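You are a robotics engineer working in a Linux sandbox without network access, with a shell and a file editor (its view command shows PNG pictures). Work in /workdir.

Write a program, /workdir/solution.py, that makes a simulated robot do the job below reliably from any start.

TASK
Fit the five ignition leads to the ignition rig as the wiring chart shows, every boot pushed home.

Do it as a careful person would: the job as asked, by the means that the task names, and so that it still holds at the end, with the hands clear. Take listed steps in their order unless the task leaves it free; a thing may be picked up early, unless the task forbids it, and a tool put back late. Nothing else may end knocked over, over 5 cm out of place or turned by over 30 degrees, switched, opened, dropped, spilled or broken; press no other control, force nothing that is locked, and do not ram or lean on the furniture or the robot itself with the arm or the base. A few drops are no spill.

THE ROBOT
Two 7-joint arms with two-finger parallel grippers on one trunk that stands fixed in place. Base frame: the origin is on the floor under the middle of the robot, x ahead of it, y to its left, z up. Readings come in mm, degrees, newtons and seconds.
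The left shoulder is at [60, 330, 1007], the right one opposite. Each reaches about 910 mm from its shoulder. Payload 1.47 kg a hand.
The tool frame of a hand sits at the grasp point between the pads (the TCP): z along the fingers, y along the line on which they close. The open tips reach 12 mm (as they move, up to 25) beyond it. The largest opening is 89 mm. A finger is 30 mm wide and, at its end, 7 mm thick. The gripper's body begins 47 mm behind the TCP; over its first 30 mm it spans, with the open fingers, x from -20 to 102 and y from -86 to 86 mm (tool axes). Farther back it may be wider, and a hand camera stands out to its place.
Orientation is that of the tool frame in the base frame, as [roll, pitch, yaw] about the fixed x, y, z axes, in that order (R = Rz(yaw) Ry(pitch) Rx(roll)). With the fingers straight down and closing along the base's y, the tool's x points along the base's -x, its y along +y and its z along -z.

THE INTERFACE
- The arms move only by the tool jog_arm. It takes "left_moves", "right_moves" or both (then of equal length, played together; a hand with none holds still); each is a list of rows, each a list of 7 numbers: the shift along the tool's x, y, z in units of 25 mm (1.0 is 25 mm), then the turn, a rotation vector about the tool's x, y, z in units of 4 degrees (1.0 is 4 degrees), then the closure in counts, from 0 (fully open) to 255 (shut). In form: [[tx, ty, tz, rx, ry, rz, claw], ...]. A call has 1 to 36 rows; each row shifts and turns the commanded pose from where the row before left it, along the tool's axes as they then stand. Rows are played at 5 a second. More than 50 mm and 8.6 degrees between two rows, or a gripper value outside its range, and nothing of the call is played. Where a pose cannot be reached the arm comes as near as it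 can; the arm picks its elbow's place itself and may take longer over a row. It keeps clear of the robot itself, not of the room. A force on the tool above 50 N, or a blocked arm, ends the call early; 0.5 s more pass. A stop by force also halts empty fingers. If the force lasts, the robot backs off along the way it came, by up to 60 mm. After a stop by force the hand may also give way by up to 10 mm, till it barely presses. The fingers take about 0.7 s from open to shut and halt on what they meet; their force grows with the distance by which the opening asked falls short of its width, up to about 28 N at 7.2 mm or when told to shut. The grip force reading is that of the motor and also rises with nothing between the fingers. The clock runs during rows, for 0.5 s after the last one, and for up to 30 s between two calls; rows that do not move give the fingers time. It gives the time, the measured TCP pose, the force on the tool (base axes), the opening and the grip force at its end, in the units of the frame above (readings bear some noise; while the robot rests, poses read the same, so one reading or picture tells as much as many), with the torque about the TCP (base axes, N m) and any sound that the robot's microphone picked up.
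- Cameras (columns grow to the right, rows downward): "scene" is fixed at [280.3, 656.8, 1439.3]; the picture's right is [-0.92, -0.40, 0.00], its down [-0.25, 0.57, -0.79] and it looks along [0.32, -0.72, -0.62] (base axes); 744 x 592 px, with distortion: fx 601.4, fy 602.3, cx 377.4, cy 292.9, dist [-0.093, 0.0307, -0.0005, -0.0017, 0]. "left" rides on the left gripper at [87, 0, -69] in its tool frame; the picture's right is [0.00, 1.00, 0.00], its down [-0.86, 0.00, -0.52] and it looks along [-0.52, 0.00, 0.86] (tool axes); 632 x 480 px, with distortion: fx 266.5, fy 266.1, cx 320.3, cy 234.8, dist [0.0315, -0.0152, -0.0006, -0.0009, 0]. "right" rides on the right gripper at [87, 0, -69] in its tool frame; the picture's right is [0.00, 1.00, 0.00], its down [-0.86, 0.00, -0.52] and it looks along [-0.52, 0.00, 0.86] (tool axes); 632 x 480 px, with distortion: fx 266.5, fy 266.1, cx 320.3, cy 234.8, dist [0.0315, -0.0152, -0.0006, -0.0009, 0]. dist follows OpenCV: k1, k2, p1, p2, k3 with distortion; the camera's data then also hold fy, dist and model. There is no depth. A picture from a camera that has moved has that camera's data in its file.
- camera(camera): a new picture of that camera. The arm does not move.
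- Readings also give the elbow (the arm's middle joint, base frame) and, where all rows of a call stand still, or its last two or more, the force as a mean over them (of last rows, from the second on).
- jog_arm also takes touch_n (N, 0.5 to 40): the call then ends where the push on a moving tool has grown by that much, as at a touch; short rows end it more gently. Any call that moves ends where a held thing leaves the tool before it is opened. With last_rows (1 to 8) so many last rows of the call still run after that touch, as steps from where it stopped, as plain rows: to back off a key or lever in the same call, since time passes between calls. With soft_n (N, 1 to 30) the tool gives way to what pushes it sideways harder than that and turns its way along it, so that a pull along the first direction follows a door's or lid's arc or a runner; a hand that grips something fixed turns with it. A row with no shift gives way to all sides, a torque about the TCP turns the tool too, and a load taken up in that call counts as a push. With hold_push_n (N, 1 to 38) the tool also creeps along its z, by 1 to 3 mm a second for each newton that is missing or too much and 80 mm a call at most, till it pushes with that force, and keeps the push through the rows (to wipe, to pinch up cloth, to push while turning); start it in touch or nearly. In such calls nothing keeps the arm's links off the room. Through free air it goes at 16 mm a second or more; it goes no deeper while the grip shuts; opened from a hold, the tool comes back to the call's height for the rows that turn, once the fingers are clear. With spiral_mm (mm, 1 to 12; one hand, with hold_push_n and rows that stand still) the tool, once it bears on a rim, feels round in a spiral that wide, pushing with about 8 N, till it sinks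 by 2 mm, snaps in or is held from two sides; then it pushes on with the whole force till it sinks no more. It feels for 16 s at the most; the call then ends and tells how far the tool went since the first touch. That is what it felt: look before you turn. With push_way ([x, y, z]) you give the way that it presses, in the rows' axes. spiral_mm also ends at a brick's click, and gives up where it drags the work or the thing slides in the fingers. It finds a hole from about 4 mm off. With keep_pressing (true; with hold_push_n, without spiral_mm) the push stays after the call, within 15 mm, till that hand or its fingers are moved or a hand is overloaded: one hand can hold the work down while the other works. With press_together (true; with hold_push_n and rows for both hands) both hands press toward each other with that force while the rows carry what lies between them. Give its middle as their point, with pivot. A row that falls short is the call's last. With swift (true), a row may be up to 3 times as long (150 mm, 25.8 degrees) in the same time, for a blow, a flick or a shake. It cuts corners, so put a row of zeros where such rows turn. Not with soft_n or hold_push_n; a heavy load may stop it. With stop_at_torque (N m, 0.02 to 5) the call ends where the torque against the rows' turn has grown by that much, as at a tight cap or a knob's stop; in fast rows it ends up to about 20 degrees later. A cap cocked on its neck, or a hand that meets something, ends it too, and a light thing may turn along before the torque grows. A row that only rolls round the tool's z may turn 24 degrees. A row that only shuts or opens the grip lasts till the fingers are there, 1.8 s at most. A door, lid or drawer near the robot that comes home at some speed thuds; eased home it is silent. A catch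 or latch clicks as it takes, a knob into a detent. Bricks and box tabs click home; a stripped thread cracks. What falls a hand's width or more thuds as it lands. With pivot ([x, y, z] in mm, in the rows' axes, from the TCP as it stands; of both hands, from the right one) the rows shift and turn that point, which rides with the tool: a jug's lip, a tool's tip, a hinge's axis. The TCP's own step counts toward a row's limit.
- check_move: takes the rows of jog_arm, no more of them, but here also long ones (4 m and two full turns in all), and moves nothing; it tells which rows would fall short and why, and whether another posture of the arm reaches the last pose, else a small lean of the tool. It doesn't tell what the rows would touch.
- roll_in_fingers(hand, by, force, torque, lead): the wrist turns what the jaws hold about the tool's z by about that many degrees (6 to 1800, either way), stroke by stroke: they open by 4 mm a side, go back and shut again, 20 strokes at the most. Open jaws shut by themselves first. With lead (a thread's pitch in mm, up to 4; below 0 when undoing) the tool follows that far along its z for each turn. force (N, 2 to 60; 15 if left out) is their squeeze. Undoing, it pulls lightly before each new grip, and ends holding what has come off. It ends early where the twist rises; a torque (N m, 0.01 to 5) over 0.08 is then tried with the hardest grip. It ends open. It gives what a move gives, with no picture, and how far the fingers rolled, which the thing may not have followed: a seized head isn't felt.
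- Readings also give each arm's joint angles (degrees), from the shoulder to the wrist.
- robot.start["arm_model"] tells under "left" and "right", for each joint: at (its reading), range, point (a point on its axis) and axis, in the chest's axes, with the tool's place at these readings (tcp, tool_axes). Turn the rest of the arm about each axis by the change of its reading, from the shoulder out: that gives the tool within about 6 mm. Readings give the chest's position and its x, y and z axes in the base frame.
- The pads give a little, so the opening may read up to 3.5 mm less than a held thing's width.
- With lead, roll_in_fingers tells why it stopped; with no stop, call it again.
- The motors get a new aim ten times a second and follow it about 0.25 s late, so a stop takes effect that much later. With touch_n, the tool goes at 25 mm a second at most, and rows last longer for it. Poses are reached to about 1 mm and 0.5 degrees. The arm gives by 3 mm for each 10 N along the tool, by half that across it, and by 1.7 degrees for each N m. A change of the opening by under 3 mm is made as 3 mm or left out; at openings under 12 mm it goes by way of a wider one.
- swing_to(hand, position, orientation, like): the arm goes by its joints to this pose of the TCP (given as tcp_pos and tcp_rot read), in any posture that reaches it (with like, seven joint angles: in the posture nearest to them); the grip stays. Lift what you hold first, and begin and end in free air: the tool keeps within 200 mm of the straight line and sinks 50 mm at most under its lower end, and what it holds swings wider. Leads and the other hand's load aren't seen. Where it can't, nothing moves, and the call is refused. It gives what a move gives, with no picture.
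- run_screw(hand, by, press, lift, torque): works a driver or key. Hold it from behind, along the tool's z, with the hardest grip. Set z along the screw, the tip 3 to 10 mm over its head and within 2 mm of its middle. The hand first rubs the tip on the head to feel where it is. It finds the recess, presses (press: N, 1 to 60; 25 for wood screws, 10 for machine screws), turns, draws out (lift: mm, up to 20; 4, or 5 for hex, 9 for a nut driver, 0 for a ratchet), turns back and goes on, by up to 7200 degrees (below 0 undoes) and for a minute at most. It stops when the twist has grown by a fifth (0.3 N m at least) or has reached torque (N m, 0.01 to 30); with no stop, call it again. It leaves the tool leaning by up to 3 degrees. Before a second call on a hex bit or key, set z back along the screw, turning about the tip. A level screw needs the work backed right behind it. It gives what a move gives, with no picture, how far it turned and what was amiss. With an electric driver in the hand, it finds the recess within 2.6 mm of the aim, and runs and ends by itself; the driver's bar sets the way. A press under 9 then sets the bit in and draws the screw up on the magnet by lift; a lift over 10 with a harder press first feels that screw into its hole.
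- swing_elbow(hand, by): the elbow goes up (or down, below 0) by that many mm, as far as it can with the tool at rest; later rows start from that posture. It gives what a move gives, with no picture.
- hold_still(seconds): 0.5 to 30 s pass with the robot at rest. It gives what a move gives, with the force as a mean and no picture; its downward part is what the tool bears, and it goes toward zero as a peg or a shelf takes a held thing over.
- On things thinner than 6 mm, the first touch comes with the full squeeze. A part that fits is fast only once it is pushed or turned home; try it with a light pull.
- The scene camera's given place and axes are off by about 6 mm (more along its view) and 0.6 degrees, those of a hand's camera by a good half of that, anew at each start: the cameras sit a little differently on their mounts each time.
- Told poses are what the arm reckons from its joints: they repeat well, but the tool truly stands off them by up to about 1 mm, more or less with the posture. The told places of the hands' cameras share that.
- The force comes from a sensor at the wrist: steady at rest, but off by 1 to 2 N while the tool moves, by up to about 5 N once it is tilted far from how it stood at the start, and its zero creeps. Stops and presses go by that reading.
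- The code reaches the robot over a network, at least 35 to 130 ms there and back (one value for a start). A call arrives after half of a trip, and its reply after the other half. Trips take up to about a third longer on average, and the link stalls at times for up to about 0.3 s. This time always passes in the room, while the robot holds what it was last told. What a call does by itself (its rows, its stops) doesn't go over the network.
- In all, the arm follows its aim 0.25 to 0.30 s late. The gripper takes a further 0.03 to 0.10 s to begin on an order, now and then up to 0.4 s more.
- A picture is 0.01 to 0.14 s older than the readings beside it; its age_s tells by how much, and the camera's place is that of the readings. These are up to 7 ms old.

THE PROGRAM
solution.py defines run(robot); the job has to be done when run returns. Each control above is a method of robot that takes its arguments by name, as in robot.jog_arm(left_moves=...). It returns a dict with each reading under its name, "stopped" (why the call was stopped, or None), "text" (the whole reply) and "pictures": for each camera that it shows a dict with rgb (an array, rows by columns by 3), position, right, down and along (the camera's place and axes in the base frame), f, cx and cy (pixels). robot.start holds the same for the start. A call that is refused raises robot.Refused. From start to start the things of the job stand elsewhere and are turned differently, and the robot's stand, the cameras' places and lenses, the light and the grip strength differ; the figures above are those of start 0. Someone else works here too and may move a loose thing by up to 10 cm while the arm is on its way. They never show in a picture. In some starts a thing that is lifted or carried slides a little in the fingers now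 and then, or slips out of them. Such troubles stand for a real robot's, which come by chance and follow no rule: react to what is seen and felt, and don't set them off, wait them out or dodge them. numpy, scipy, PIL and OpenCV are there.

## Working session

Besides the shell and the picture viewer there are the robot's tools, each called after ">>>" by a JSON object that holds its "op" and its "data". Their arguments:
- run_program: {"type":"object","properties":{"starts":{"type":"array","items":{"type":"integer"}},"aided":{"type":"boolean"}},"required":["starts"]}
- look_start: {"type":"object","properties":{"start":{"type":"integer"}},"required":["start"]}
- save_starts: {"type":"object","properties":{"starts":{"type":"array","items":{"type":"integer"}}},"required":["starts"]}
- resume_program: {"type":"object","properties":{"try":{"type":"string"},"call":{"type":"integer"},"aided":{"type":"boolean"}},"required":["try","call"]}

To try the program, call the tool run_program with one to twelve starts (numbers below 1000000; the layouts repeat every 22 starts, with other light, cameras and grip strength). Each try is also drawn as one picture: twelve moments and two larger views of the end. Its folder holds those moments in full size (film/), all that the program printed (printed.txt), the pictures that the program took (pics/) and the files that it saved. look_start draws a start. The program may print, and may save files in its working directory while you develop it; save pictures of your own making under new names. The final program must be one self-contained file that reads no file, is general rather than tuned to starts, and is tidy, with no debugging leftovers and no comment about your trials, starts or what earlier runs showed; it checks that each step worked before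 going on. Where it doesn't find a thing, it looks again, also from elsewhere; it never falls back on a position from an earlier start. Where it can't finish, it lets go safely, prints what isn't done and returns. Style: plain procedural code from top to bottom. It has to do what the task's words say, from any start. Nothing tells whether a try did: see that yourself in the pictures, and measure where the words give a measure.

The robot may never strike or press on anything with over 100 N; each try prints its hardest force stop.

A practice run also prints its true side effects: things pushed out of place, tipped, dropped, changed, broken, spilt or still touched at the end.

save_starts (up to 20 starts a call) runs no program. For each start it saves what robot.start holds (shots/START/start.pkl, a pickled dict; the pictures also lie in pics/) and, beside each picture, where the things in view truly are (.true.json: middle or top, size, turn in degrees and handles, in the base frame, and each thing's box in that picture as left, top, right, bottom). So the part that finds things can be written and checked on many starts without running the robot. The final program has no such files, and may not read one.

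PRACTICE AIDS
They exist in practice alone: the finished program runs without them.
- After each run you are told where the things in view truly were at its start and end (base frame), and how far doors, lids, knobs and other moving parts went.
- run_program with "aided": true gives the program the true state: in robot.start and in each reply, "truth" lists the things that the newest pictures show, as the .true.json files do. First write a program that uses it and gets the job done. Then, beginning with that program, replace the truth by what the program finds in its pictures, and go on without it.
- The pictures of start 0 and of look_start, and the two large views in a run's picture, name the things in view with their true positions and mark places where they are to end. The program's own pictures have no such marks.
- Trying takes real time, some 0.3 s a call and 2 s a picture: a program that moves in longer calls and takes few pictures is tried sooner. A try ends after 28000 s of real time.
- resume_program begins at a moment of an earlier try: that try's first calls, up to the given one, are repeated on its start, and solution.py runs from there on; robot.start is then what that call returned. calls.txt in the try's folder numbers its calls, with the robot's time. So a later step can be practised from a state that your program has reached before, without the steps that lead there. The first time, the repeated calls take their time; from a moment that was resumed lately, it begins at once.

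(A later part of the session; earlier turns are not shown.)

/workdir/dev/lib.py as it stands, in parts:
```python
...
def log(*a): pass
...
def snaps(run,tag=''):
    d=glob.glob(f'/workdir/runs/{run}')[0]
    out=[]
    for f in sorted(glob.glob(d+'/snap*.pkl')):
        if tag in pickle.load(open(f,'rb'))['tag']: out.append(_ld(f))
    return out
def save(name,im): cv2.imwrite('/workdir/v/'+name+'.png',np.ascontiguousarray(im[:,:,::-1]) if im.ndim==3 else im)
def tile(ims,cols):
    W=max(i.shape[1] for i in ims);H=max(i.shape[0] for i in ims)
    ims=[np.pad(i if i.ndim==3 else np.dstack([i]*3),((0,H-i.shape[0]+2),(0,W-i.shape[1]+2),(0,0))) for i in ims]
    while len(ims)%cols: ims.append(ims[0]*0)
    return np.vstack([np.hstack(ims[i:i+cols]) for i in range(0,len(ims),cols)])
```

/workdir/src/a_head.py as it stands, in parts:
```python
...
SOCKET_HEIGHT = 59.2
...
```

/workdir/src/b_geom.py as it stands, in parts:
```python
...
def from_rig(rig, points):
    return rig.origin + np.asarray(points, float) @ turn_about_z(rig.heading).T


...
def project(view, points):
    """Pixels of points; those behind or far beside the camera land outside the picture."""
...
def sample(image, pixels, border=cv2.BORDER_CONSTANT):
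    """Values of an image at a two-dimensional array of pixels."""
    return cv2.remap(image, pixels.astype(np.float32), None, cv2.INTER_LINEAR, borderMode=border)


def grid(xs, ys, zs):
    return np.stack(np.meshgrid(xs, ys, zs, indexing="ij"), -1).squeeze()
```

>>> {"op": "run_program", "data": {"starts": [45,46,47,48,49,50,51,52,53,54], "aided": true}}

```text
start 45: the program ran to its end; ended at 59 s after 47 calls; force stops 0; side effects: none; picture: runs/010_start45/film.png
truly, at the start (base frame, mm): plug lead middle [424.0, 30.0, 744.0]; long boot middle [428.0, 304.0, 748.0], turned -2.0 degrees; short boot middle [413.0, -233.0, 747.0], turned -2.0 degrees; plug lead middle [477.0, -20.0, 744.0]; long boot middle [473.0, 254.0, 748.0], turned 0.0 degrees; short boot middle [476.0, -284.0, 747.0], turned 0.0 degrees; plug lead middle [519.0, 0.0, 744.0]; long boot middle [516.0, 274.0, 748.0], turned 0.0 degrees; short boot middle [516.0, -264.0, 747.0], turned 0.0 degrees; plug lead middle [597.0, -121.0, 744.0]; long boot middle [623.0, 152.0, 748.0], turned -7.0 degrees; short boot middle [570.0, -383.0, 747.0], turned -5.0 degrees; coil lead middle [583.0, -197.0, 747.0]; short boot middle [490.0, -59.0, 753.0], turned 41.0 degrees; short boot middle [636.0, -355.0, 747.0], turned -167.0 degrees
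truly, at the end (base frame, mm): plug lead middle [424.0, 30.0, 744.0]; long boot middle [428.0, 304.0, 748.0], turned -2.0 degrees; short boot middle [413.0, -233.0, 747.0], turned -2.0 degrees; plug lead middle [477.0, -20.0, 744.0]; long boot middle [473.0, 254.0, 748.0], turned 0.0 degrees; short boot middle [476.0, -284.0, 747.0], turned 0.0 degrees; plug lead middle [519.0, 0.0, 744.0]; long boot middle [516.0, 274.0, 748.0], turned 0.0 degrees; short boot middle [516.0, -264.0, 747.0], turned 0.0 degrees; plug lead middle [597.0, -121.0, 744.0]; long boot middle [623.0, 152.0, 748.0], turned -7.0 degrees; short boot middle [570.0, -383.0, 747.0], turned -5.0 degrees; coil lead middle [583.0, -197.0, 747.0]; short boot middle [490.0, -59.0, 753.0], turned 41.0 degrees; short boot middle [636.0, -355.0, 747.0], turned -167.0 degrees; box of valve collets middle [580.0, -620.0, 756.0], turned -90.0 degrees

start 46: the program ran to its end; ended at 56 s after 41 calls; force stops 0; side effects: none; picture: runs/010_start46/film.png
truly, at the start (base frame, mm): plug lead middle [321.0, 38.0, 744.0]; long boot middle [321.0, 312.0, 748.0], turned -1.0 degrees; short boot middle [315.0, -225.0, 747.0], turned -1.0 degrees; plug lead middle [463.0, -100.0, 746.0]; long boot middle [441.0, 172.0, 749.0], turned 7.0 degrees; short boot middle [455.0, -363.0, 747.0], turned -1.0 degrees; plug lead middle [484.0, 85.0, 744.0]; long boot middle [517.0, 357.0, 748.0], turned -5.0 degrees; short boot middle [472.0, -177.0, 752.0], turned 16.0 degrees; plug lead middle [416.0, 0.0, 744.0]; long boot middle [403.0, 274.0, 748.0], turned 2.0 degrees; short boot middle [424.0, -263.0, 747.0], turned 4.0 degrees; coil lead middle [486.0, -104.0, 744.0]; short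 boot middle [497.0, 64.0, 747.0], turned -4.0 degrees; short boot middle [472.0, -272.0, 747.0], turned -4.0 degrees
truly, at the end (base frame, mm): plug lead middle [321.0, 38.0, 744.0]; long boot middle [321.0, 312.0, 748.0], turned -1.0 degrees; short boot middle [315.0, -225.0, 747.0], turned -1.0 degrees; plug lead middle [463.0, -100.0, 746.0]; long boot middle [441.0, 172.0, 749.0], turned 7.0 degrees; short boot middle [455.0, -363.0, 747.0], turned -1.0 degrees; plug lead middle [484.0, 85.0, 744.0]; long boot middle [517.0, 357.0, 748.0], turned -5.0 degrees; short boot middle [472.0, -177.0, 752.0], turned 16.0 degrees; plug lead middle [416.0, 0.0, 744.0]; long boot middle [403.0, 274.0, 748.0], turned 2.0 degrees; short boot middle [424.0, -263.0, 747.0], turned 4.0 degrees; coil lead middle [486.0, -104.0, 744.0]; short boot middle [497.0, 64.0, 747.0], turned -4.0 degrees; short boot middle [472.0, -272.0, 747.0], turned -4.0 degrees; box of valve collets middle [480.0, -620.0, 756.0], turned -90.0 degrees

start 47: the program ran to its end; ended at 65 s after 47 calls; force stops 0; side effects: none; picture: runs/010_start47/film.png
truly, at the start (base frame, mm): plug lead middle [316.0, 24.0, 744.0]; long boot middle [319.0, 298.0, 748.0], turned -1.0 degrees; short boot middle [307.0, -239.0, 747.0], turned -1.0 degrees; plug lead middle [491.0, -82.0, 744.0]; long boot middle [502.0, 192.0, 748.0], turned -3.0 degrees; short boot middle [474.0, -345.0, 747.0], turned -3.0 degrees; plug lead middle [392.0, 32.0, 744.0]; long boot middle [413.0, 305.0, 748.0], turned -5.0 degrees; short boot middle [366.0, -231.0, 747.0], turned -5.0 degrees; plug lead middle [445.0, 28.0, 744.0]; long boot middle [460.0, 301.0, 748.0], turned -4.0 degrees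; short boot middle [425.0, -235.0, 747.0], turned -4.0 degrees; coil lead middle [524.0, -132.0, 744.0]; short boot middle [525.0, 36.0, 747.0], turned -1.0 degrees; short boot middle [520.0, -301.0, 747.0], turned -1.0 degrees
truly, at the end (base frame, mm): plug lead middle [316.0, 24.0, 744.0]; long boot middle [319.0, 298.0, 748.0], turned -1.0 degrees; short boot middle [307.0, -239.0, 747.0], turned -1.0 degrees; plug lead middle [491.0, -82.0, 744.0]; long boot middle [502.0, 192.0, 748.0], turned -3.0 degrees; short boot middle [474.0, -345.0, 747.0], turned -3.0 degrees; plug lead middle [392.0, 32.0, 744.0]; long boot middle [413.0, 305.0, 748.0], turned -5.0 degrees; short boot middle [366.0, -231.0, 747.0], turned -5.0 degrees; plug lead middle [445.0, 28.0, 744.0]; long boot middle [460.0, 301.0, 748.0], turned -4.0 degrees; short boot middle [425.0, -235.0, 747.0], turned -4.0 degrees; coil lead middle [524.0, -132.0, 744.0]; short boot middle [525.0, 36.0, 747.0], turned -1.0 degrees; short boot middle [520.0, -301.0, 747.0], turned -1.0 degrees; box of valve collets middle [480.0, -570.0, 756.0], turned -90.0 degrees

start 48: the program ran to its end; ended at 60 s after 47 calls; force stops 0; side effects: none; picture: runs/010_start48/film.png
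truly, at the start (base frame, mm): plug lead middle [338.0, 107.0, 744.0]; long boot middle [319.0, 381.0, 748.0], turned 3.0 degrees; short boot middle [351.0, -156.0, 747.0], turned 3.0 degrees; plug lead middle [448.0, -65.0, 744.0]; long boot middle [489.0, 206.0, 748.0], turned -9.0 degrees; short boot middle [388.0, -321.0, 747.0], turned -17.0 degrees; plug lead middle [403.0, 75.0, 744.0]; long boot middle [391.0, 348.0, 748.0], turned 2.0 degrees; short boot middle [410.0, -189.0, 747.0], turned 2.0 degrees; plug lead middle [455.0, 8.0, 747.0]; long boot middle [438.0, 279.0, 748.0], turned -2.0 degrees; short boot middle [541.0, -235.0, 749.0], turned 24.0 degrees; coil lead middle [527.0, -88.0, 744.0]; short boot middle [533.0, 80.0, 747.0], turned -3.0 degrees; short boot middle [518.0, -257.0, 748.0], turned -2.0 degrees
truly, at the end (base frame, mm): plug lead middle [338.0, 107.0, 744.0]; long boot middle [319.0, 381.0, 748.0], turned 3.0 degrees; short boot middle [351.0, -156.0, 747.0], turned 3.0 degrees; plug lead middle [448.0, -65.0, 744.0]; long boot middle [489.0, 206.0, 748.0], turned -9.0 degrees; short boot middle [388.0, -321.0, 747.0], turned -17.0 degrees; plug lead middle [403.0, 75.0, 744.0]; long boot middle [391.0, 348.0, 748.0], turned 2.0 degrees; short boot middle [410.0, -189.0, 747.0], turned 2.0 degrees; plug lead middle [455.0, 8.0, 747.0]; long boot middle [438.0, 279.0, 748.0], turned -2.0 degrees; short boot middle [541.0, -235.0, 749.0], turned 24.0 degrees; coil lead middle [527.0, -88.0, 744.0]; short boot middle [533.0, 80.0, 747.0], turned -3.0 degrees; short boot middle [518.0, -257.0, 748.0], turned -2.0 degrees; box of valve collets middle [480.0, -570.0, 756.0], turned -90.0 degrees

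start 49: the program ran to its end; ended at 59 s after 47 calls; force stops 0; side effects: none; picture: runs/010_start49/film.png
truly, at the start (base frame, mm): plug lead middle [333.0, 61.0, 744.0]; long boot middle [331.0, 335.0, 748.0], turned 0.0 degrees; short boot middle [328.0, -202.0, 747.0], turned 0.0 degrees; plug lead middle [474.0, 204.0, 745.0]; long boot middle [411.0, 471.0, 748.0], turned 13.0 degrees; short boot middle [523.0, -55.0, 754.0], turned 10.0 degrees; plug lead middle [522.0, 5.0, 744.0]; long boot middle [486.0, 277.0, 748.0], turned 8.0 degrees; short boot middle [554.0, -256.0, 747.0], turned 9.0 degrees; plug lead middle [436.0, 101.0, 744.0]; long boot middle [454.0, 374.0, 749.0], turned -10.0 degrees; short boot middle [420.0, -162.0, 747.0], turned -3.0 degrees; coil lead middle [507.0, -70.0, 747.0]; short boot middle [554.0, 92.0, 748.0], turned 169.0 degrees; short boot middle [483.0, -236.0, 747.0], turned -5.0 degrees
truly, at the end (base frame, mm): plug lead middle [333.0, 61.0, 744.0]; long boot middle [331.0, 335.0, 748.0], turned 0.0 degrees; short boot middle [328.0, -202.0, 747.0], turned 0.0 degrees; plug lead middle [474.0, 204.0, 745.0]; long boot middle [411.0, 471.0, 748.0], turned 13.0 degrees; short boot middle [523.0, -55.0, 754.0], turned 10.0 degrees; plug lead middle [522.0, 5.0, 744.0]; long boot middle [486.0, 277.0, 748.0], turned 8.0 degrees; short boot middle [554.0, -256.0, 747.0], turned 9.0 degrees; plug lead middle [436.0, 101.0, 744.0]; long boot middle [454.0, 374.0, 749.0], turned -10.0 degrees; short boot middle [420.0, -162.0, 747.0], turned -3.0 degrees; coil lead middle [507.0, -70.0, 747.0]; short boot middle [554.0, 92.0, 748.0], turned 169.0 degrees; short boot middle [483.0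, -236.0, 747.0], turned -5.0 degrees; box of hose clips middle [380.0, -550.0, 760.0], turned -90.0 degrees

start 50: the program ran to its end; ended at 65 s after 47 calls; force stops 0; side effects: none; picture: runs/010_start50/film.png
truly, at the start (base frame, mm): plug lead middle [489.0, -85.0, 744.0]; long boot middle [554.0, 181.0, 750.0], turned 175.0 degrees; short boot middle [430.0, -343.0, 750.0], turned -177.0 degrees; plug lead middle [407.0, 33.0, 744.0]; long boot middle [392.0, 307.0, 748.0], turned 3.0 degrees; short boot middle [416.0, -230.0, 747.0], turned 3.0 degrees; plug lead middle [465.0, -1.0, 744.0]; long boot middle [465.0, 273.0, 748.0], turned -1.0 degrees; short boot middle [446.0, -263.0, 754.0], turned 7.0 degrees; plug lead middle [464.0, -15.0, 748.0]; long boot middle [485.0, 257.0, 748.0], turned 171.0 degrees; short boot middle [487.0, -276.0, 747.0], turned -173.0 degrees; coil lead middle [586.0, -110.0, 744.0]; short boot middle [583.0, 58.0, 747.0], turned 1.0 degrees; short boot middle [587.0, -279.0, 747.0], turned 1.0 degrees
truly, at the end (base frame, mm): plug lead middle [489.0, -85.0, 744.0]; long boot middle [554.0, 181.0, 750.0], turned 175.0 degrees; short boot middle [430.0, -343.0, 750.0], turned -177.0 degrees; plug lead middle [407.0, 33.0, 744.0]; long boot middle [392.0, 307.0, 748.0], turned 3.0 degrees; short boot middle [416.0, -230.0, 747.0], turned 3.0 degrees; plug lead middle [465.0, -1.0, 744.0]; long boot middle [465.0, 273.0, 748.0], turned -1.0 degrees; short boot middle [446.0, -263.0, 754.0], turned 7.0 degrees; plug lead middle [464.0, -15.0, 748.0]; long boot middle [485.0, 257.0, 748.0], turned 171.0 degrees; short boot middle [487.0, -276.0, 747.0], turned -173.0 degrees; coil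 lead middle [586.0, -110.0, 744.0]; short boot middle [587.0, -279.0, 747.0], turned 1.0 degrees; box of valve collets middle [530.0, -620.0, 756.0], turned -90.0 degrees; box of hose clips middle [430.0, -650.0, 760.0], turned -90.0 degrees

start 51: the program ran to its end; ended at 63 s after 51 calls; force stops 0; side effects: none; picture: runs/010_start51/film.png
truly, at the start (base frame, mm): plug lead middle [326.0, 87.0, 744.0]; long boot middle [321.0, 361.0, 748.0], turned 0.0 degrees; short boot middle [325.0, -176.0, 747.0], turned 0.0 degrees; plug lead middle [375.0, 72.0, 744.0]; long boot middle [370.0, 345.0, 748.0], turned 0.0 degrees; short boot middle [374.0, -192.0, 747.0], turned 0.0 degrees; plug lead middle [463.0, -8.0, 744.0]; long boot middle [476.0, 266.0, 748.0], turned -3.0 degrees; short boot middle [445.0, -271.0, 747.0], turned -3.0 degrees; plug lead middle [534.0, 31.0, 744.0]; long boot middle [521.0, 305.0, 748.0], turned 2.0 degrees; short boot middle [541.0, -232.0, 747.0], turned 2.0 degrees; coil lead middle [508.0, -61.0, 744.0]; short boot middle [518.0, 108.0, 747.0], turned -4.0 degrees; short boot middle [495.0, -229.0, 747.0], turned -4.0 degrees
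truly, at the end (base frame, mm): plug lead middle [326.0, 87.0, 744.0]; long boot middle [321.0, 361.0, 748.0], turned 0.0 degrees; short boot middle [325.0, -176.0, 747.0], turned 0.0 degrees; plug lead middle [375.0, 72.0, 744.0]; long boot middle [370.0, 345.0, 748.0], turned 0.0 degrees; short boot middle [374.0, -192.0, 747.0], turned 0.0 degrees; plug lead middle [463.0, -8.0, 744.0]; long boot middle [476.0, 266.0, 748.0], turned -3.0 degrees; short boot middle [445.0, -271.0, 747.0], turned -3.0 degrees; plug lead middle [534.0, 31.0, 744.0]; long boot middle [521.0, 305.0, 748.0], turned 2.0 degrees; short boot middle [541.0, -232.0, 747.0], turned 2.0 degrees; coil lead middle [508.0, -61.0, 744.0]; short boot middle [495.0, -229.0, 747.0], turned -4.0 degrees; box of valve collets middle [480.0, -520.0, 756.0], turned -90.0 degrees; wiring chart middle [825.0, -24.0, 873.0], turned -88.0 degrees

start 52: the program ran to its end; ended at 60 s after 47 calls; force stops 0; side effects: none; picture: runs/010_start52/film.png
truly, at the start (base frame, mm): plug lead middle [462.0, 93.0, 745.0]; long boot middle [468.0, 365.0, 748.0], turned -4.0 degrees; short boot middle [433.0, -166.0, 748.0], turned -15.0 degrees; plug lead middle [462.0, 3.0, 749.0]; long boot middle [449.0, 276.0, 754.0], turned -167.0 degrees; short boot middle [463.0, -260.0, 747.0], turned 2.0 degrees; plug lead middle [515.0, 0.0, 744.0]; long boot middle [515.0, 273.0, 748.0], turned -1.0 degrees; short boot middle [510.0, -264.0, 747.0], turned -1.0 degrees; plug lead middle [561.0, 102.0, 744.0]; long boot middle [556.0, 375.0, 748.0], turned 0.0 degrees; short boot middle [560.0, -162.0, 747.0], turned 0.0 degrees; coil lead middle [608.0, -43.0, 744.0]; short boot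 middle [582.0, 124.0, 747.0], turned 8.0 degrees; short boot middle [631.0, -210.0, 747.0], turned 8.0 degrees
truly, at the end (base frame, mm): plug lead middle [462.0, 93.0, 745.0]; long boot middle [468.0, 365.0, 748.0], turned -4.0 degrees; short boot middle [433.0, -166.0, 748.0], turned -15.0 degrees; plug lead middle [462.0, 3.0, 749.0]; long boot middle [449.0, 276.0, 754.0], turned -167.0 degrees; short boot middle [463.0, -260.0, 747.0], turned 2.0 degrees; plug lead middle [515.0, 0.0, 744.0]; long boot middle [515.0, 273.0, 748.0], turned -1.0 degrees; short boot middle [510.0, -264.0, 747.0], turned -1.0 degrees; plug lead middle [561.0, 102.0, 744.0]; long boot middle [556.0, 375.0, 748.0], turned 0.0 degrees; short boot middle [560.0, -162.0, 747.0], turned 0.0 degrees; coil lead middle [608.0, -43.0, 744.0]; short boot middle [631.0, -210.0, 747.0], turned 8.0 degrees; wiring chart middle [944.0, 86.0, 873.0], turned -96.0 degrees; box of valve collets middle [580.0, -620.0, 756.0], turned -90.0 degrees

start 53: the program ran to its end; ended at 60 s after 47 calls; force stops 0; side effects: none; picture: runs/010_start53/film.png
truly, at the start (base frame, mm): plug lead middle [374.0, 72.0, 744.0]; long boot middle [382.0, 345.0, 748.0], turned -2.0 degrees; short boot middle [361.0, -192.0, 747.0], turned -2.0 degrees; plug lead middle [416.0, 49.0, 744.0]; long boot middle [424.0, 323.0, 748.0], turned -2.0 degrees; short boot middle [402.0, -214.0, 747.0], turned -2.0 degrees; plug lead middle [468.0, 140.0, 744.0]; long boot middle [481.0, 413.0, 748.0], turned -3.0 degrees; short boot middle [450.0, -123.0, 747.0], turned -3.0 degrees; plug lead middle [538.0, -64.0, 748.0]; long boot middle [505.0, 208.0, 748.0], turned 8.0 degrees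; short boot middle [546.0, -327.0, 749.0], turned -179.0 degrees; coil lead middle [549.0, -5.0, 745.0]; short boot middle [577.0, 160.0, 747.0], turned -8.0 degrees; short boot middle [494.0, -164.0, 748.0], turned 156.0 degrees
truly, at the end (base frame, mm): plug lead middle [374.0, 72.0, 744.0]; long boot middle [382.0, 345.0, 748.0], turned -2.0 degrees; short boot middle [361.0, -192.0, 747.0], turned -2.0 degrees; plug lead middle [416.0, 49.0, 744.0]; long boot middle [424.0, 323.0, 748.0], turned -2.0 degrees; short boot middle [402.0, -214.0, 747.0], turned -2.0 degrees; plug lead middle [468.0, 140.0, 744.0]; long boot middle [481.0, 413.0, 748.0], turned -3.0 degrees; short boot middle [450.0, -123.0, 747.0], turned -3.0 degrees; plug lead middle [538.0, -64.0, 748.0]; long boot middle [505.0, 208.0, 748.0], turned 8.0 degrees; short boot middle [546.0, -327.0, 749.0], turned -179.0 degrees; coil lead middle [549.0, -5.0, 745.0]; short boot middle [577.0, 160.0, 747.0], turned -8.0 degrees; short boot middle [494.0, -164.0, 748.0], turned 156.0 degrees; box of valve collets middle [530.0, -570.0, 756.0], turned -90.0 degrees

start 54: the program ran to its end; ended at 66 s after 51 calls; force stops 0; side effects: none; picture: runs/010_start54/film.png
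truly, at the start (base frame, mm): plug lead middle [421.0, 149.0, 744.0]; long boot middle [417.0, 423.0, 748.0], turned 0.0 degrees; short boot middle [418.0, -115.0, 747.0], turned 0.0 degrees; plug lead middle [503.0, 2.0, 744.0]; long boot middle [477.0, 275.0, 748.0], turned 5.0 degrees; short boot middle [540.0, -260.0, 747.0], turned 10.0 degrees; plug lead middle [558.0, 66.0, 746.0]; long boot middle [603.0, 329.0, 748.0], turned 0.0 degrees; short boot middle [420.0, -149.0, 748.0], turned -55.0 degrees; plug lead middle [583.0, -14.0, 746.0]; long boot middle [538.0, 256.0, 748.0], turned 7.0 degrees; short boot middle [626.0, -274.0, 747.0], turned 10.0 degrees; coil lead middle [617.0, 18.0, 748.0]; short boot middle [640.0, 185.0, 747.0], turned 178.0 degrees; short boot middle [574.0, -144.0, 748.0], turned -20.0 degrees
truly, at the end (base frame, mm): plug lead middle [421.0, 149.0, 744.0]; long boot middle [417.0, 423.0, 748.0], turned 0.0 degrees; short boot middle [418.0, -115.0, 747.0], turned 0.0 degrees; plug lead middle [503.0, 2.0, 744.0]; long boot middle [477.0, 275.0, 748.0], turned 5.0 degrees; short boot middle [540.0, -260.0, 747.0], turned 10.0 degrees; plug lead middle [558.0, 66.0, 746.0]; long boot middle [603.0, 329.0, 748.0], turned 0.0 degrees; short boot middle [420.0, -149.0, 748.0], turned -55.0 degrees; plug lead middle [583.0, -14.0, 746.0]; long boot middle [538.0, 256.0, 748.0], turned 7.0 degrees; short boot middle [626.0, -274.0, 747.0], turned 10.0 degrees; coil lead middle [617.0, 18.0, 748.0]; short boot middle [640.0, 185.0, 747.0], turned 178.0 degrees; short boot middle [574.0, -144.0, 748.0], turned -20.0 degrees; wiring chart middle [924.0, 182.0, 873.0], turned -90.0 degrees
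```

>>> {"op": "run_program", "data": {"starts": [55,56,57,58,59,60,62,63,64,65], "aided": true}}

```text
start 55: the program ran to its end; ended at 63 s after 49 calls; force stops 0; side effects: none; picture: runs/011_start55/film.png
truly, at the start (base frame, mm): plug lead middle [472.0, 15.0, 744.0]; long boot middle [465.0, 288.0, 748.0], turned 1.0 degrees; short boot middle [474.0, -249.0, 747.0], turned 1.0 degrees; plug lead middle [583.0, 107.0, 746.0]; long boot middle [634.0, 375.0, 748.0], turned -11.0 degrees; short boot middle [503.0, -144.0, 748.0], turned -30.0 degrees; plug lead middle [548.0, 40.0, 744.0]; long boot middle [548.0, 314.0, 748.0], turned -1.0 degrees; short boot middle [557.0, -224.0, 747.0], turned 5.0 degrees; plug lead middle [607.0, -72.0, 744.0]; long boot middle [636.0, 200.0, 748.0], turned -7.0 degrees; short boot middle [574.0, -334.0, 747.0], turned -7.0 degrees; coil lead middle [666.0, -54.0, 744.0]; short boot middle [650.0, 114.0, 747.0], turned 5.0 degrees; short boot middle [679.0, -222.0, 747.0], turned 5.0 degrees
truly, at the end (base frame, mm): plug lead middle [472.0, 15.0, 744.0]; long boot middle [465.0, 288.0, 748.0], turned 1.0 degrees; short boot middle [474.0, -249.0, 747.0], turned 1.0 degrees; plug lead middle [583.0, 107.0, 746.0]; long boot middle [634.0, 375.0, 748.0], turned -11.0 degrees; plug lead middle [548.0, 40.0, 744.0]; long boot middle [548.0, 314.0, 748.0], turned -1.0 degrees; short boot middle [557.0, -224.0, 747.0], turned 5.0 degrees; plug lead middle [607.0, -72.0, 744.0]; long boot middle [636.0, 200.0, 748.0], turned -7.0 degrees; short boot middle [574.0, -334.0, 747.0], turned -7.0 degrees; short boot middle [679.0, -222.0, 747.0], turned 5.0 degrees; box of valve collets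 middle [630.0, -620.0, 756.0], turned -90.0 degrees; box of hose clips middle [530.0, -650.0, 760.0], turned -90.0 degrees; box of glow plugs middle [630.0, -740.0, 755.0], turned -90.0 degrees; box of wheel studs middle [530.0, -760.0, 760.0], turned -90.0 degrees

start 56: the program ran to its end; ended at 57 s after 47 calls; force stops 0; side effects: none; picture: runs/011_start56/film.png
truly, at the start (base frame, mm): plug lead middle [448.0, 185.0, 746.0]; long boot middle [435.0, 459.0, 748.0], turned 0.0 degrees; short boot middle [493.0, -73.0, 754.0], turned 19.0 degrees; plug lead middle [449.0, 97.0, 744.0]; long boot middle [470.0, 370.0, 748.0], turned -4.0 degrees; short boot middle [425.0, -166.0, 747.0], turned -3.0 degrees; plug lead middle [501.0, 51.0, 744.0]; long boot middle [522.0, 324.0, 748.0], turned -5.0 degrees; short boot middle [476.0, -212.0, 747.0], turned -5.0 degrees; plug lead middle [625.0, 52.0, 744.0]; long boot middle [603.0, 325.0, 748.0], turned 4.0 degrees; short boot middle [641.0, -211.0, 747.0], turned 4.0 degrees; coil lead middle [581.0, -35.0, 744.0]; short boot middle [593.0, 133.0, 747.0], turned -5.0 degrees; short boot middle [565.0, -203.0, 747.0], turned -5.0 degrees
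truly, at the end (base frame, mm): plug lead middle [448.0, 185.0, 746.0]; long boot middle [435.0, 459.0, 748.0], turned 0.0 degrees; short boot middle [493.0, -73.0, 754.0], turned 19.0 degrees; plug lead middle [449.0, 97.0, 744.0]; long boot middle [470.0, 370.0, 748.0], turned -4.0 degrees; short boot middle [425.0, -166.0, 747.0], turned -3.0 degrees; plug lead middle [501.0, 51.0, 744.0]; long boot middle [522.0, 324.0, 748.0], turned -5.0 degrees; short boot middle [476.0, -212.0, 747.0], turned -5.0 degrees; plug lead middle [625.0, 52.0, 744.0]; long boot middle [603.0, 325.0, 748.0], turned 4.0 degrees; short boot middle [641.0, -211.0, 747.0], turned 4.0 degrees; coil lead middle [581.0, -35.0, 744.0]; short boot middle [565.0, -203.0, 747.0], turned -5.0 degrees; box of valve collets middle [580.0, -470.0, 756.0], turned -90.0 degrees; box of hose clips middle [480.0, -500.0, 760.0], turned -90.0 degrees

start 57: the program ran to its end; ended at 57 s after 47 calls; force stops 0; side effects: none; picture: runs/011_start57/film.png
truly, at the start (base frame, mm): plug lead middle [340.0, 14.0, 744.0]; long boot middle [326.0, 288.0, 748.0], turned 3.0 degrees; short boot middle [349.0, -249.0, 747.0], turned 5.0 degrees; plug lead middle [371.0, 109.0, 744.0]; long boot middle [375.0, 383.0, 748.0], turned -3.0 degrees; short boot middle [386.0, -153.0, 747.0], turned 9.0 degrees; plug lead middle [537.0, 222.0, 746.0]; long boot middle [568.0, 493.0, 748.0], turned -3.0 degrees; short boot middle [478.0, -35.0, 748.0], turned -19.0 degrees; plug lead middle [476.0, 55.0, 744.0]; long boot middle [509.0, 327.0, 748.0], turned -7.0 degrees; short boot middle [439.0, -206.0, 747.0], turned -7.0 degrees; coil lead middle [537.0, 67.0, 745.0]; short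 boot middle [466.0, 216.0, 749.0], turned 29.0 degrees; short boot middle [562.0, -98.0, 747.0], turned 1.0 degrees
truly, at the end (base frame, mm): plug lead middle [340.0, 14.0, 744.0]; long boot middle [326.0, 288.0, 748.0], turned 3.0 degrees; short boot middle [349.0, -249.0, 747.0], turned 5.0 degrees; plug lead middle [371.0, 109.0, 744.0]; long boot middle [375.0, 383.0, 748.0], turned -3.0 degrees; short boot middle [386.0, -153.0, 747.0], turned 9.0 degrees; plug lead middle [537.0, 222.0, 746.0]; long boot middle [568.0, 493.0, 748.0], turned -3.0 degrees; short boot middle [478.0, -35.0, 748.0], turned -19.0 degrees; plug lead middle [476.0, 55.0, 744.0]; long boot middle [509.0, 327.0, 748.0], turned -7.0 degrees; short boot middle [439.0, -206.0, 747.0], turned -7.0 degrees; coil lead middle [537.0, 67.0, 745.0]; short boot middle [466.0, 216.0, 749.0], turned 29.0 degrees; short boot middle [562.0, -98.0, 747.0], turned 1.0 degrees; wiring chart middle [858.0, 94.0, 873.0], turned -90.0 degrees

start 58: the program ran to its end; ended at 58 s after 47 calls; force stops 0; side effects: none; picture: runs/011_start58/film.png
truly, at the start (base frame, mm): plug lead middle [421.0, 110.0, 744.0]; long boot middle [412.0, 384.0, 748.0], turned 1.0 degrees; short boot middle [424.0, -154.0, 747.0], turned 1.0 degrees; plug lead middle [564.0, 48.0, 748.0]; long boot middle [587.0, 321.0, 748.0], turned -5.0 degrees; short boot middle [527.0, -214.0, 748.0], turned 171.0 degrees; plug lead middle [556.0, 236.0, 745.0]; long boot middle [483.0, 499.0, 748.0], turned 9.0 degrees; short boot middle [644.0, -12.0, 748.0], turned 13.0 degrees; plug lead middle [530.0, 157.0, 746.0]; long boot middle [562.0, 429.0, 749.0], turned -12.0 degrees; short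 boot middle [508.0, -105.0, 747.0], turned -1.0 degrees; coil lead middle [619.0, 62.0, 744.0]; short boot middle [620.0, 231.0, 747.0], turned 0.0 degrees; short boot middle [610.0, -106.0, 747.0], turned -3.0 degrees
truly, at the end (base frame, mm): plug lead middle [421.0, 110.0, 744.0]; long boot middle [412.0, 384.0, 748.0], turned 1.0 degrees; short boot middle [424.0, -154.0, 747.0], turned 1.0 degrees; plug lead middle [564.0, 48.0, 748.0]; long boot middle [587.0, 321.0, 748.0], turned -5.0 degrees; short boot middle [527.0, -214.0, 748.0], turned 171.0 degrees; plug lead middle [556.0, 236.0, 745.0]; long boot middle [483.0, 499.0, 748.0], turned 9.0 degrees; plug lead middle [530.0, 157.0, 746.0]; long boot middle [562.0, 429.0, 749.0], turned -12.0 degrees; short boot middle [508.0, -105.0, 747.0], turned -1.0 degrees; short boot middle [620.0, 231.0, 747.0], turned 0.0 degrees; short boot middle [610.0, -106.0, 747.0], turned -3.0 degrees; box of valve collets middle [580.0, -470.0, 756.0], turned -90.0 degrees; box of hose clips middle [480.0, -500.0, 760.0], turned -90.0 degrees; box of glow plugs middle [580.0, -590.0, 755.0], turned -90.0 degrees

start 59: the program ran to its end; ended at 66 s after 49 calls; force stops 0; side effects: none; picture: runs/011_start59/film.png
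truly, at the start (base frame, mm): plug lead middle [389.0, 36.0, 746.0]; long boot middle [362.0, 308.0, 748.0], turned 3.0 degrees; short boot middle [441.0, -222.0, 753.0], turned 21.0 degrees; plug lead middle [405.0, -32.0, 744.0]; long boot middle [426.0, 241.0, 748.0], turned -5.0 degrees; short boot middle [367.0, -293.0, 747.0], turned -11.0 degrees; plug lead middle [485.0, -54.0, 748.0]; long boot middle [541.0, 214.0, 749.0], turned -17.0 degrees; short boot middle [427.0, -311.0, 747.0], turned 166.0 degrees; plug lead middle [493.0, 15.0, 745.0]; long boot middle [500.0, 289.0, 749.0], turned -2.0 degrees; short boot middle [498.0, -246.0, 748.0], turned 8.0 degrees; coil lead middle [551.0, -94.0, 744.0]; short boot middle [558.0, 74.0, 747.0], turned -3.0 degrees; short boot middle [540.0, -262.0, 747.0], turned -3.0 degrees
truly, at the end (base frame, mm): plug lead middle [389.0, 36.0, 746.0]; long boot middle [362.0, 308.0, 748.0], turned 3.0 degrees; short boot middle [441.0, -222.0, 753.0], turned 21.0 degrees; plug lead middle [405.0, -32.0, 744.0]; long boot middle [426.0, 241.0, 748.0], turned -5.0 degrees; short boot middle [367.0, -293.0, 747.0], turned -11.0 degrees; plug lead middle [485.0, -54.0, 748.0]; long boot middle [541.0, 214.0, 749.0], turned -17.0 degrees; short boot middle [427.0, -311.0, 747.0], turned 166.0 degrees; plug lead middle [493.0, 15.0, 745.0]; long boot middle [500.0, 289.0, 749.0], turned -2.0 degrees; short boot middle [498.0, -246.0, 748.0], turned 8.0 degrees; coil lead middle [551.0, -94.0, 744.0]; short boot middle [540.0, -262.0, 747.0], turned -3.0 degrees; box of valve collets middle [530.0, -570.0, 756.0], turned -90.0 degrees; box of hose clips middle [430.0, -600.0, 760.0], turned -90.0 degrees

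start 60: the program ran to its end; ended at 60 s after 47 calls; force stops 0; side effects: none; picture: runs/011_start60/film.png
truly, at the start (base frame, mm): plug lead middle [459.0, 143.0, 744.0]; long boot middle [475.0, 417.0, 748.0], turned -4.0 degrees; short boot middle [440.0, -120.0, 747.0], turned -4.0 degrees; plug lead middle [521.0, -97.0, 746.0]; long boot middle [483.0, 174.0, 748.0], turned 3.0 degrees; short boot middle [574.0, -355.0, 747.0], turned 13.0 degrees; plug lead middle [514.0, -1.0, 748.0]; long boot middle [494.0, 270.0, 748.0], turned 11.0 degrees; short boot middle [495.0, -264.0, 748.0], turned 175.0 degrees; plug lead middle [624.0, -63.0, 744.0]; long boot middle [618.0, 211.0, 748.0], turned 1.0 degrees; short boot middle [624.0, -327.0, 747.0], turned 1.0 degrees; coil lead middle [587.0, -65.0, 744.0]; short boot middle [579.0, 103.0, 747.0], turned 2.0 degrees; short boot middle [592.0, -234.0, 747.0], turned 2.0 degrees
truly, at the end (base frame, mm): plug lead middle [459.0, 143.0, 744.0]; long boot middle [475.0, 417.0, 748.0], turned -4.0 degrees; short boot middle [440.0, -120.0, 747.0], turned -4.0 degrees; plug lead middle [521.0, -97.0, 746.0]; long boot middle [483.0, 174.0, 748.0], turned 3.0 degrees; short boot middle [574.0, -355.0, 747.0], turned 13.0 degrees; plug lead middle [514.0, -1.0, 748.0]; long boot middle [494.0, 270.0, 748.0], turned 11.0 degrees; short boot middle [495.0, -264.0, 748.0], turned 175.0 degrees; plug lead middle [624.0, -63.0, 744.0]; long boot middle [618.0, 211.0, 748.0], turned 1.0 degrees; short boot middle [624.0, -327.0, 747.0], turned 1.0 degrees; short boot middle [592.0, -234.0, 747.0], turned 2.0 degrees; box of valve collets middle [580.0, -570.0, 756.0], turned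 -90.0 degrees; box of hose clips middle [480.0, -600.0, 760.0], turned -90.0 degrees; label feeder middle [746.0, -660.0, 777.0], turned -90.0 degrees

start 62: the program ran to its end; ended at 67 s after 51 calls; force stops 0; side effects: none; picture: runs/011_start62/film.png
truly, at the start (base frame, mm): plug lead middle [404.0, 91.0, 744.0]; long boot middle [428.0, 364.0, 748.0], turned -8.0 degrees; short boot middle [386.0, -172.0, 747.0], turned -4.0 degrees; plug lead middle [470.0, -114.0, 749.0]; long boot middle [380.0, 144.0, 748.0], turned -155.0 degrees; short boot middle [533.0, -370.0, 748.0], turned 3.0 degrees; plug lead middle [445.0, -20.0, 744.0]; long boot middle [448.0, 254.0, 748.0], turned 4.0 degrees; short boot middle [440.0, -283.0, 747.0], turned 5.0 degrees; plug lead middle [525.0, 10.0, 746.0]; long boot middle [502.0, 282.0, 748.0], turned 0.0 degrees; short boot middle [599.0, -241.0, 748.0], turned 13.0 degrees; coil lead middle [557.0, -69.0, 744.0]; short boot middle [535.0, 98.0, 747.0], turned 7.0 degrees; short boot middle [576.0, -236.0, 748.0], turned 8.0 degrees
truly, at the end (base frame, mm): plug lead middle [404.0, 91.0, 744.0]; long boot middle [428.0, 364.0, 748.0], turned -8.0 degrees; short boot middle [386.0, -172.0, 747.0], turned -4.0 degrees; plug lead middle [470.0, -114.0, 749.0]; long boot middle [380.0, 144.0, 748.0], turned -155.0 degrees; short boot middle [533.0, -370.0, 748.0], turned 3.0 degrees; plug lead middle [445.0, -20.0, 744.0]; long boot middle [448.0, 254.0, 748.0], turned 4.0 degrees; short boot middle [440.0, -283.0, 747.0], turned 5.0 degrees; plug lead middle [525.0, 10.0, 746.0]; long boot middle [502.0, 282.0, 748.0], turned 0.0 degrees; short boot middle [599.0, -241.0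, 748.0], turned 13.0 degrees; coil lead middle [557.0, -69.0, 744.0]; short boot middle [535.0, 98.0, 747.0], turned 7.0 degrees; short boot middle [576.0, -236.0, 748.0], turned 8.0 degrees; wiring chart middle [890.0, -78.0, 873.0], turned -97.0 degrees

start 63: the program ran to its end; ended at 60 s after 47 calls; force stops 0; side effects: none; picture: runs/011_start63/film.png
truly, at the start (base frame, mm): plug lead middle [476.0, 59.0, 744.0]; long boot middle [467.0, 332.0, 748.0], turned 1.0 degrees; short boot middle [480.0, -205.0, 747.0], turned 1.0 degrees; plug lead middle [561.0, -112.0, 746.0]; long boot middle [507.0, 157.0, 748.0], turned 8.0 degrees; short boot middle [598.0, -372.0, 747.0], turned 6.0 degrees; plug lead middle [543.0, 56.0, 744.0]; long boot middle [549.0, 329.0, 748.0], turned 0.0 degrees; short boot middle [501.0, -203.0, 747.0], turned -13.0 degrees; plug lead middle [604.0, -60.0, 748.0]; long boot middle [629.0, 212.0, 748.0], turned 179.0 degrees; short boot middle [533.0, -311.0, 748.0], turned -25.0 degrees; coil lead middle [640.0, -136.0, 744.0]; short boot middle [651.0, 32.0, 747.0], turned -4.0 degrees; short boot middle [626.0, -304.0, 747.0], turned -4.0 degrees
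truly, at the end (base frame, mm): plug lead middle [476.0, 59.0, 744.0]; long boot middle [467.0, 332.0, 748.0], turned 1.0 degrees; short boot middle [480.0, -205.0, 747.0], turned 1.0 degrees; plug lead middle [561.0, -112.0, 746.0]; long boot middle [507.0, 157.0, 748.0], turned 8.0 degrees; short boot middle [598.0, -372.0, 747.0], turned 6.0 degrees; plug lead middle [543.0, 56.0, 744.0]; long boot middle [549.0, 329.0, 748.0], turned 0.0 degrees; short boot middle [501.0, -203.0, 747.0], turned -13.0 degrees; plug lead middle [604.0, -60.0, 748.0]; long boot middle [629.0, 212.0, 748.0], turned 179.0 degrees; short boot middle [533.0, -311.0, 748.0], turned -25.0 degrees; coil lead middle [640.0, -136.0, 744.0]; short boot middle [651.0, 32.0, 747.0], turned -4.0 degrees; short boot middle [626.0, -304.0, 747.0], turned -4.0 degrees; box of valve collets middle [630.0, -620.0, 756.0], turned -90.0 degrees

start 64: the program ran to its end; ended at 59 s after 47 calls; force stops 0; side effects: none; picture: runs/011_start64/film.png
truly, at the start (base frame, mm): plug lead middle [381.0, -2.0, 744.0]; long boot middle [366.0, 272.0, 748.0], turned 2.0 degrees; short boot middle [389.0, -265.0, 747.0], turned 2.0 degrees; plug lead middle [444.0, -90.0, 744.0]; long boot middle [419.0, 183.0, 748.0], turned 5.0 degrees; short boot middle [479.0, -352.0, 747.0], turned 11.0 degrees; plug lead middle [493.0, 2.0, 747.0]; long boot middle [466.0, 274.0, 748.0], turned 0.0 degrees; short boot middle [562.0, -250.0, 748.0], turned 9.0 degrees; plug lead middle [565.0, 67.0, 744.0]; long boot middle [597.0, 339.0, 748.0], turned -8.0 degrees; short boot middle [513.0, -190.0, 748.0], turned -15.0 degrees; coil lead middle [531.0, -152.0, 747.0]; short boot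 middle [504.0, 13.0, 747.0], turned 12.0 degrees; short boot middle [534.0, -320.0, 747.0], turned -180.0 degrees
truly, at the end (base frame, mm): plug lead middle [381.0, -2.0, 744.0]; long boot middle [366.0, 272.0, 748.0], turned 2.0 degrees; short boot middle [389.0, -265.0, 747.0], turned 2.0 degrees; plug lead middle [444.0, -90.0, 744.0]; long boot middle [419.0, 183.0, 748.0], turned 5.0 degrees; short boot middle [479.0, -352.0, 747.0], turned 11.0 degrees; plug lead middle [493.0, 2.0, 747.0]; long boot middle [466.0, 274.0, 748.0], turned 0.0 degrees; short boot middle [562.0, -250.0, 748.0], turned 9.0 degrees; plug lead middle [565.0, 67.0, 744.0]; long boot middle [597.0, 339.0, 748.0], turned -8.0 degrees; short boot middle [513.0, -190.0, 748.0], turned -15.0 degrees; coil lead middle [531.0, -152.0, 747.0]; short boot middle [504.0, 13.0, 747.0], turned 12.0 degrees; short boot middle [534.0, -320.0, 747.0], turned -180.0 degrees; wiring chart middle [885.0, 19.0, 873.0], turned -88.0 degrees

start 65: the program ran to its end; ended at 57 s after 47 calls; force stops 0; side effects: none; picture: runs/011_start65/film.png
truly, at the start (base frame, mm): plug lead middle [480.0, -14.0, 744.0]; long boot middle [532.0, 255.0, 748.0], turned -12.0 degrees; short boot middle [425.0, -272.0, 747.0], turned -12.0 degrees; plug lead middle [402.0, 174.0, 744.0]; long boot middle [388.0, 448.0, 748.0], turned 2.0 degrees; short boot middle [409.0, -90.0, 747.0], turned 2.0 degrees; plug lead middle [565.0, -7.0, 744.0]; long boot middle [587.0, 266.0, 748.0], turned -6.0 degrees; short boot middle [540.0, -269.0, 747.0], turned -5.0 degrees; plug lead middle [546.0, 136.0, 745.0]; long boot middle [581.0, 408.0, 748.0], turned -8.0 degrees; short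 boot middle [517.0, -126.0, 748.0], turned -13.0 degrees; coil lead middle [537.0, -30.0, 746.0]; short boot middle [606.0, 123.0, 748.0], turned -35.0 degrees; short boot middle [465.0, -182.0, 747.0], turned -25.0 degrees
truly, at the end (base frame, mm): plug lead middle [480.0, -14.0, 744.0]; long boot middle [532.0, 255.0, 748.0], turned -12.0 degrees; short boot middle [425.0, -272.0, 747.0], turned -12.0 degrees; plug lead middle [402.0, 174.0, 744.0]; long boot middle [388.0, 448.0, 748.0], turned 2.0 degrees; plug lead middle [565.0, -7.0, 744.0]; long boot middle [587.0, 266.0, 748.0], turned -6.0 degrees; short boot middle [540.0, -269.0, 747.0], turned -5.0 degrees; plug lead middle [546.0, 136.0, 745.0]; long boot middle [581.0, 408.0, 748.0], turned -8.0 degrees; coil lead middle [537.0, -30.0, 746.0]; short boot middle [606.0, 123.0, 748.0], turned -35.0 degrees; short boot middle [465.0, -182.0, 747.0], turned -25.0 degrees; box of valve collets middle [530.0, -520.0, 756.0], turned -90.0 degrees; box of hose clips middle [430.0, -550.0, 760.0], turned -90.0 degrees; label feeder middle [696.0, -610.0, 777.0], turned -90.0 degrees
```

```bash
cd /workdir/dev && cat >> lib.py <<'EOF'
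def layout_dir(L):
    s=44+L
    return [d for d in sorted(glob.glob(f'/workdir/runs/*_start{s}')) if os.path.basename(d)[:3] in ('009','010','011')][0].split('/')[-1]
def truth_boots(ss):
    th={}
    for s in ss:
        for t in s['things']:
            if 'boot' in t['name']: th[tuple(t['centre'])]=t
    return list(th.values())
EOF
cat > t10.py <<'EOF'
from lib import *
ims=[]
for L in range(22):
    d=layout_dir(L); ss=snaps(d,'survey'); rig=ss[0]['rig']
    lg=open(f'/workdir/runs/{d}/log.txt').read().split('\n')
    offs=[float(l.split('off ')[1].split()[0]) for l in lg if 'off ' in l]
    print(L,d,rig.origin,round(rig.heading,2),[l for l in lg if l.startswith('left')][-1].split(']')[1][:6],'maxoff',max(offs), ss[0]['error'],ss[1]['error'])
    P=from_rig(rig,grid(np.arange(100,-310,-1.5),np.arange(560,-420,-1.5),[-SOCKET_HEIGHT+6]))
    best=np.full(P.shape[:2],1e9); im=np.zeros(P.shape,np.uint8)
    for s in ss:
        v=s['view']; dist=np.abs(P[...,1]-v.place[1]); m=dist<best; best[m]=dist[m]
        im[m]=sample(v.rgb,project(v,P))[m]
    cv2.putText(im,f'L{L}',(5,20),0,0.7,(0,255,0),2)
    ims.append(im)
save('m1',tile(ims[:12],3)); save('m2',tile(ims[12:],3))
EOF
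python3 t10.py
```

```text
Traceback (most recent call last):
  File "/workdir/dev/t10.py", line 5, in <module>
    lg=open(f'/workdir/runs/{d}/log.txt').read().split('\n')
       ~~~~^^^^^^^^^^^^^^^^^^^^^^^^^^^^^^
FileNotFoundError: [Errno 2] No such file or directory: '/workdir/runs/009_start44/log.txt'
```

View /workdir/v/m1.png

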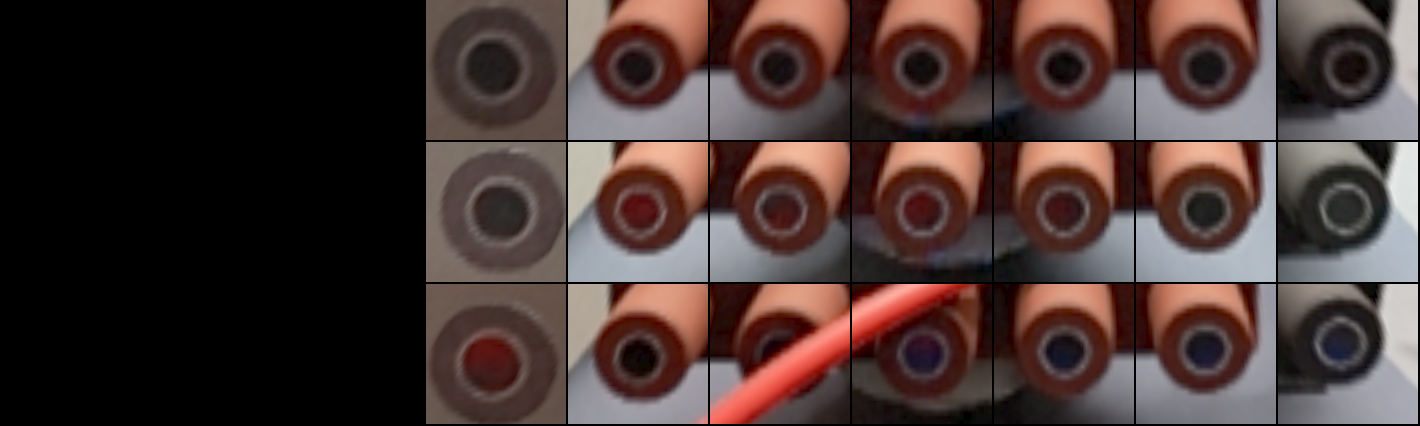

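View /workdir/v/m2.png

```text
The path /workdir/v/m2.png does not exist. Please provide a valid path.
```

```bash
cd /workdir/dev && cp ../runs/009_start44/printed.txt ../runs/009_start44/log.txt && cp ../runs/009_start61/printed.txt ../runs/009_start61/log.txt && python3 t10.py
```

```text
0 009_start44 [ 719.72 -165.57  797.96] 0.11  0.15  maxoff 1.2 [ 2.27 -2.19 -3.64 -0.14  0.27  0.08] [ 0.78 -0.83  0.94  0.12  0.2  -0.07]
1 010_start45 [ 669.23 -115.13  797.61] -0.01  0.13  maxoff 0.9 [-0.54 -0.64 -3.18  0.05 -0.13 -0.29] [ 0.04  0.86  2.   -0.05  0.25  0.18]
2 010_start46 [ 569.85 -114.82  798.04] 0.0  0.12  maxoff 1.4 [-1.21  0.56 -1.56  0.1   0.01  0.11] [-0.    4.95 -5.25 -0.51  0.07 -0.09]
3 010_start47 [569.7  -65.35 798.29] -0.09  0.22  maxoff 1.0 [-4.49 -2.99 -2.91 -0.29  0.14 -0.2 ] [-1.46  0.99  7.65 -0.11 -0.15 -0.21]
4 010_start48 [569.76 -64.96 798.06] 0.07  0.12  maxoff 1.2 [-0.56  0.55 -1.94 -0.07  0.21  0.04] [ 0.53 -0.05 -0.24 -0.27 -0.3  -0.06]
5 010_start49 [569.51 -14.95 797.96] 0.08  0.12  maxoff 1.0 [ 3.1   2.21  0.81  0.13 -0.24  0.02] [-3.06  0.72  4.75 -0.16 -0.    0.3 ]
6 010_start50 [ 619.67 -114.75  797.94] -0.05  0.12  maxoff 1.0 [ -0.36   0.08 -10.13  -0.39  -0.48   0.02] [ 2.89  6.68  1.15 -0.52  0.32  0.15]
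7 010_start51 [569.25 -14.79 797.56] 0.08  0.15  maxoff 1.2 [-0.76 -3.6   4.92  0.14  0.06  0.26] [-0.41  2.79 -5.17 -0.13  0.1   0.07]
8 010_start52 [ 669.47 -115.53  798.05] 0.11  0.17  maxoff 1.5 [-1.28  1.1  -3.13  0.22  0.36 -0.62] [ 2.12  1.44 -0.69  0.02 -0.03  0.17]
9 010_start53 [618.97 -64.16 797.81] -0.12  0.15  maxoff 0.9 [ 3.58  0.41 -0.62 -0.41 -0.28  0.27] [-0.75  2.54  3.53 -0.19  0.06  0.11]
10 010_start54 [669.95 -14.95 798.16] -0.03  0.14  maxoff 1.0 [-1.44 -0.44  2.25  0.03  0.08  0.25] [ 1.45 -2.12 -9.13 -0.15  0.06 -0.04]
11 011_start55 [ 719.74 -114.25  797.94] 0.19  0.32  maxoff 1.4 [ 0.45  5.36 -1.53  0.05  0.63 -0.03] [ 1.38 -1.49 -6.55  0.2   0.25  0.31]
12 011_start56 [669.69  35.01 797.66] 0.1  0.13  maxoff 1.0 [ 0.64  2.68  0.02  0.11  0.2  -0.26] [ 1.03  4.77  2.86 -0.51  0.43 -0.18]
13 011_start57 [569.78  34.68 798.49] -0.05  0.08  maxoff 1.3 [ 0.27 -1.32 -1.89 -0.15  0.06  0.13] [ 0.37  4.38 -7.03  0.16  0.07  0.13]
14 011_start58 [669.65  35.23 798.  ] -0.09  0.14  maxoff 1.1 [ 0.73 -3.    4.18 -0.06 -0.05  0.22] [-3.48  0.18 -5.8  -0.13 -0.15 -0.09]
15 011_start59 [619.78 -64.93 798.06] 0.06  0.15  maxoff 3.8 [-2.45 -2.66  1.82 -0.01  0.01 -0.46] [ 1.24  1.35 -0.18 -0.22 -0.57 -0.3 ]
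16 011_start60 [669.02 -64.92 797.98] 0.11  0.11  maxoff 1.3 [-5.01 -0.92 -6.24  0.02  0.2  -0.03] [ 0.78  0.92 -1.17 -0.06 -0.03 -0.49]
17 009_start61 [669.84 -64.44 798.12] 0.12  0.2 [ maxoff 1.2 [-0.7  -2.56 -2.26  0.38 -0.1   0.02] [-2.36  1.04 -1.35  0.34 -0.18  0.63]
18 011_start62 [ 620.11 -115.15  798.33] 0.11  0.14  maxoff 1.1 [-2.52 -0.43 -2.07  0.13  0.3  -0.37] [ 3.37 -0.76  0.11 -0.2  -0.25 -0.  ]
19 011_start63 [ 719.93 -115.04  798.19] 0.02  0.11  maxoff 1.3 [ 1.44 -0.98 -0.27 -0.08 -0.06  0.  ] [-0.99  1.38  0.62 -0.22 -0.03  0.4 ]
20 011_start64 [ 619.2  -115.4   797.97] -0.1  0.13  maxoff 1.1 [-2.17  0.61 -4.14  0.21 -0.14 -0.08] [ 0.56  3.09  2.45  0.05 -0.09  0.03]
21 011_start65 [620.13 -15.26 798.08] 0.03  0.12  maxoff 1.2 [-0.23 -1.28  4.52 -0.2  -0.23  0.2 ] [-3.7  -0.85 -6.13 -0.3  -0.18 -0.08]
```

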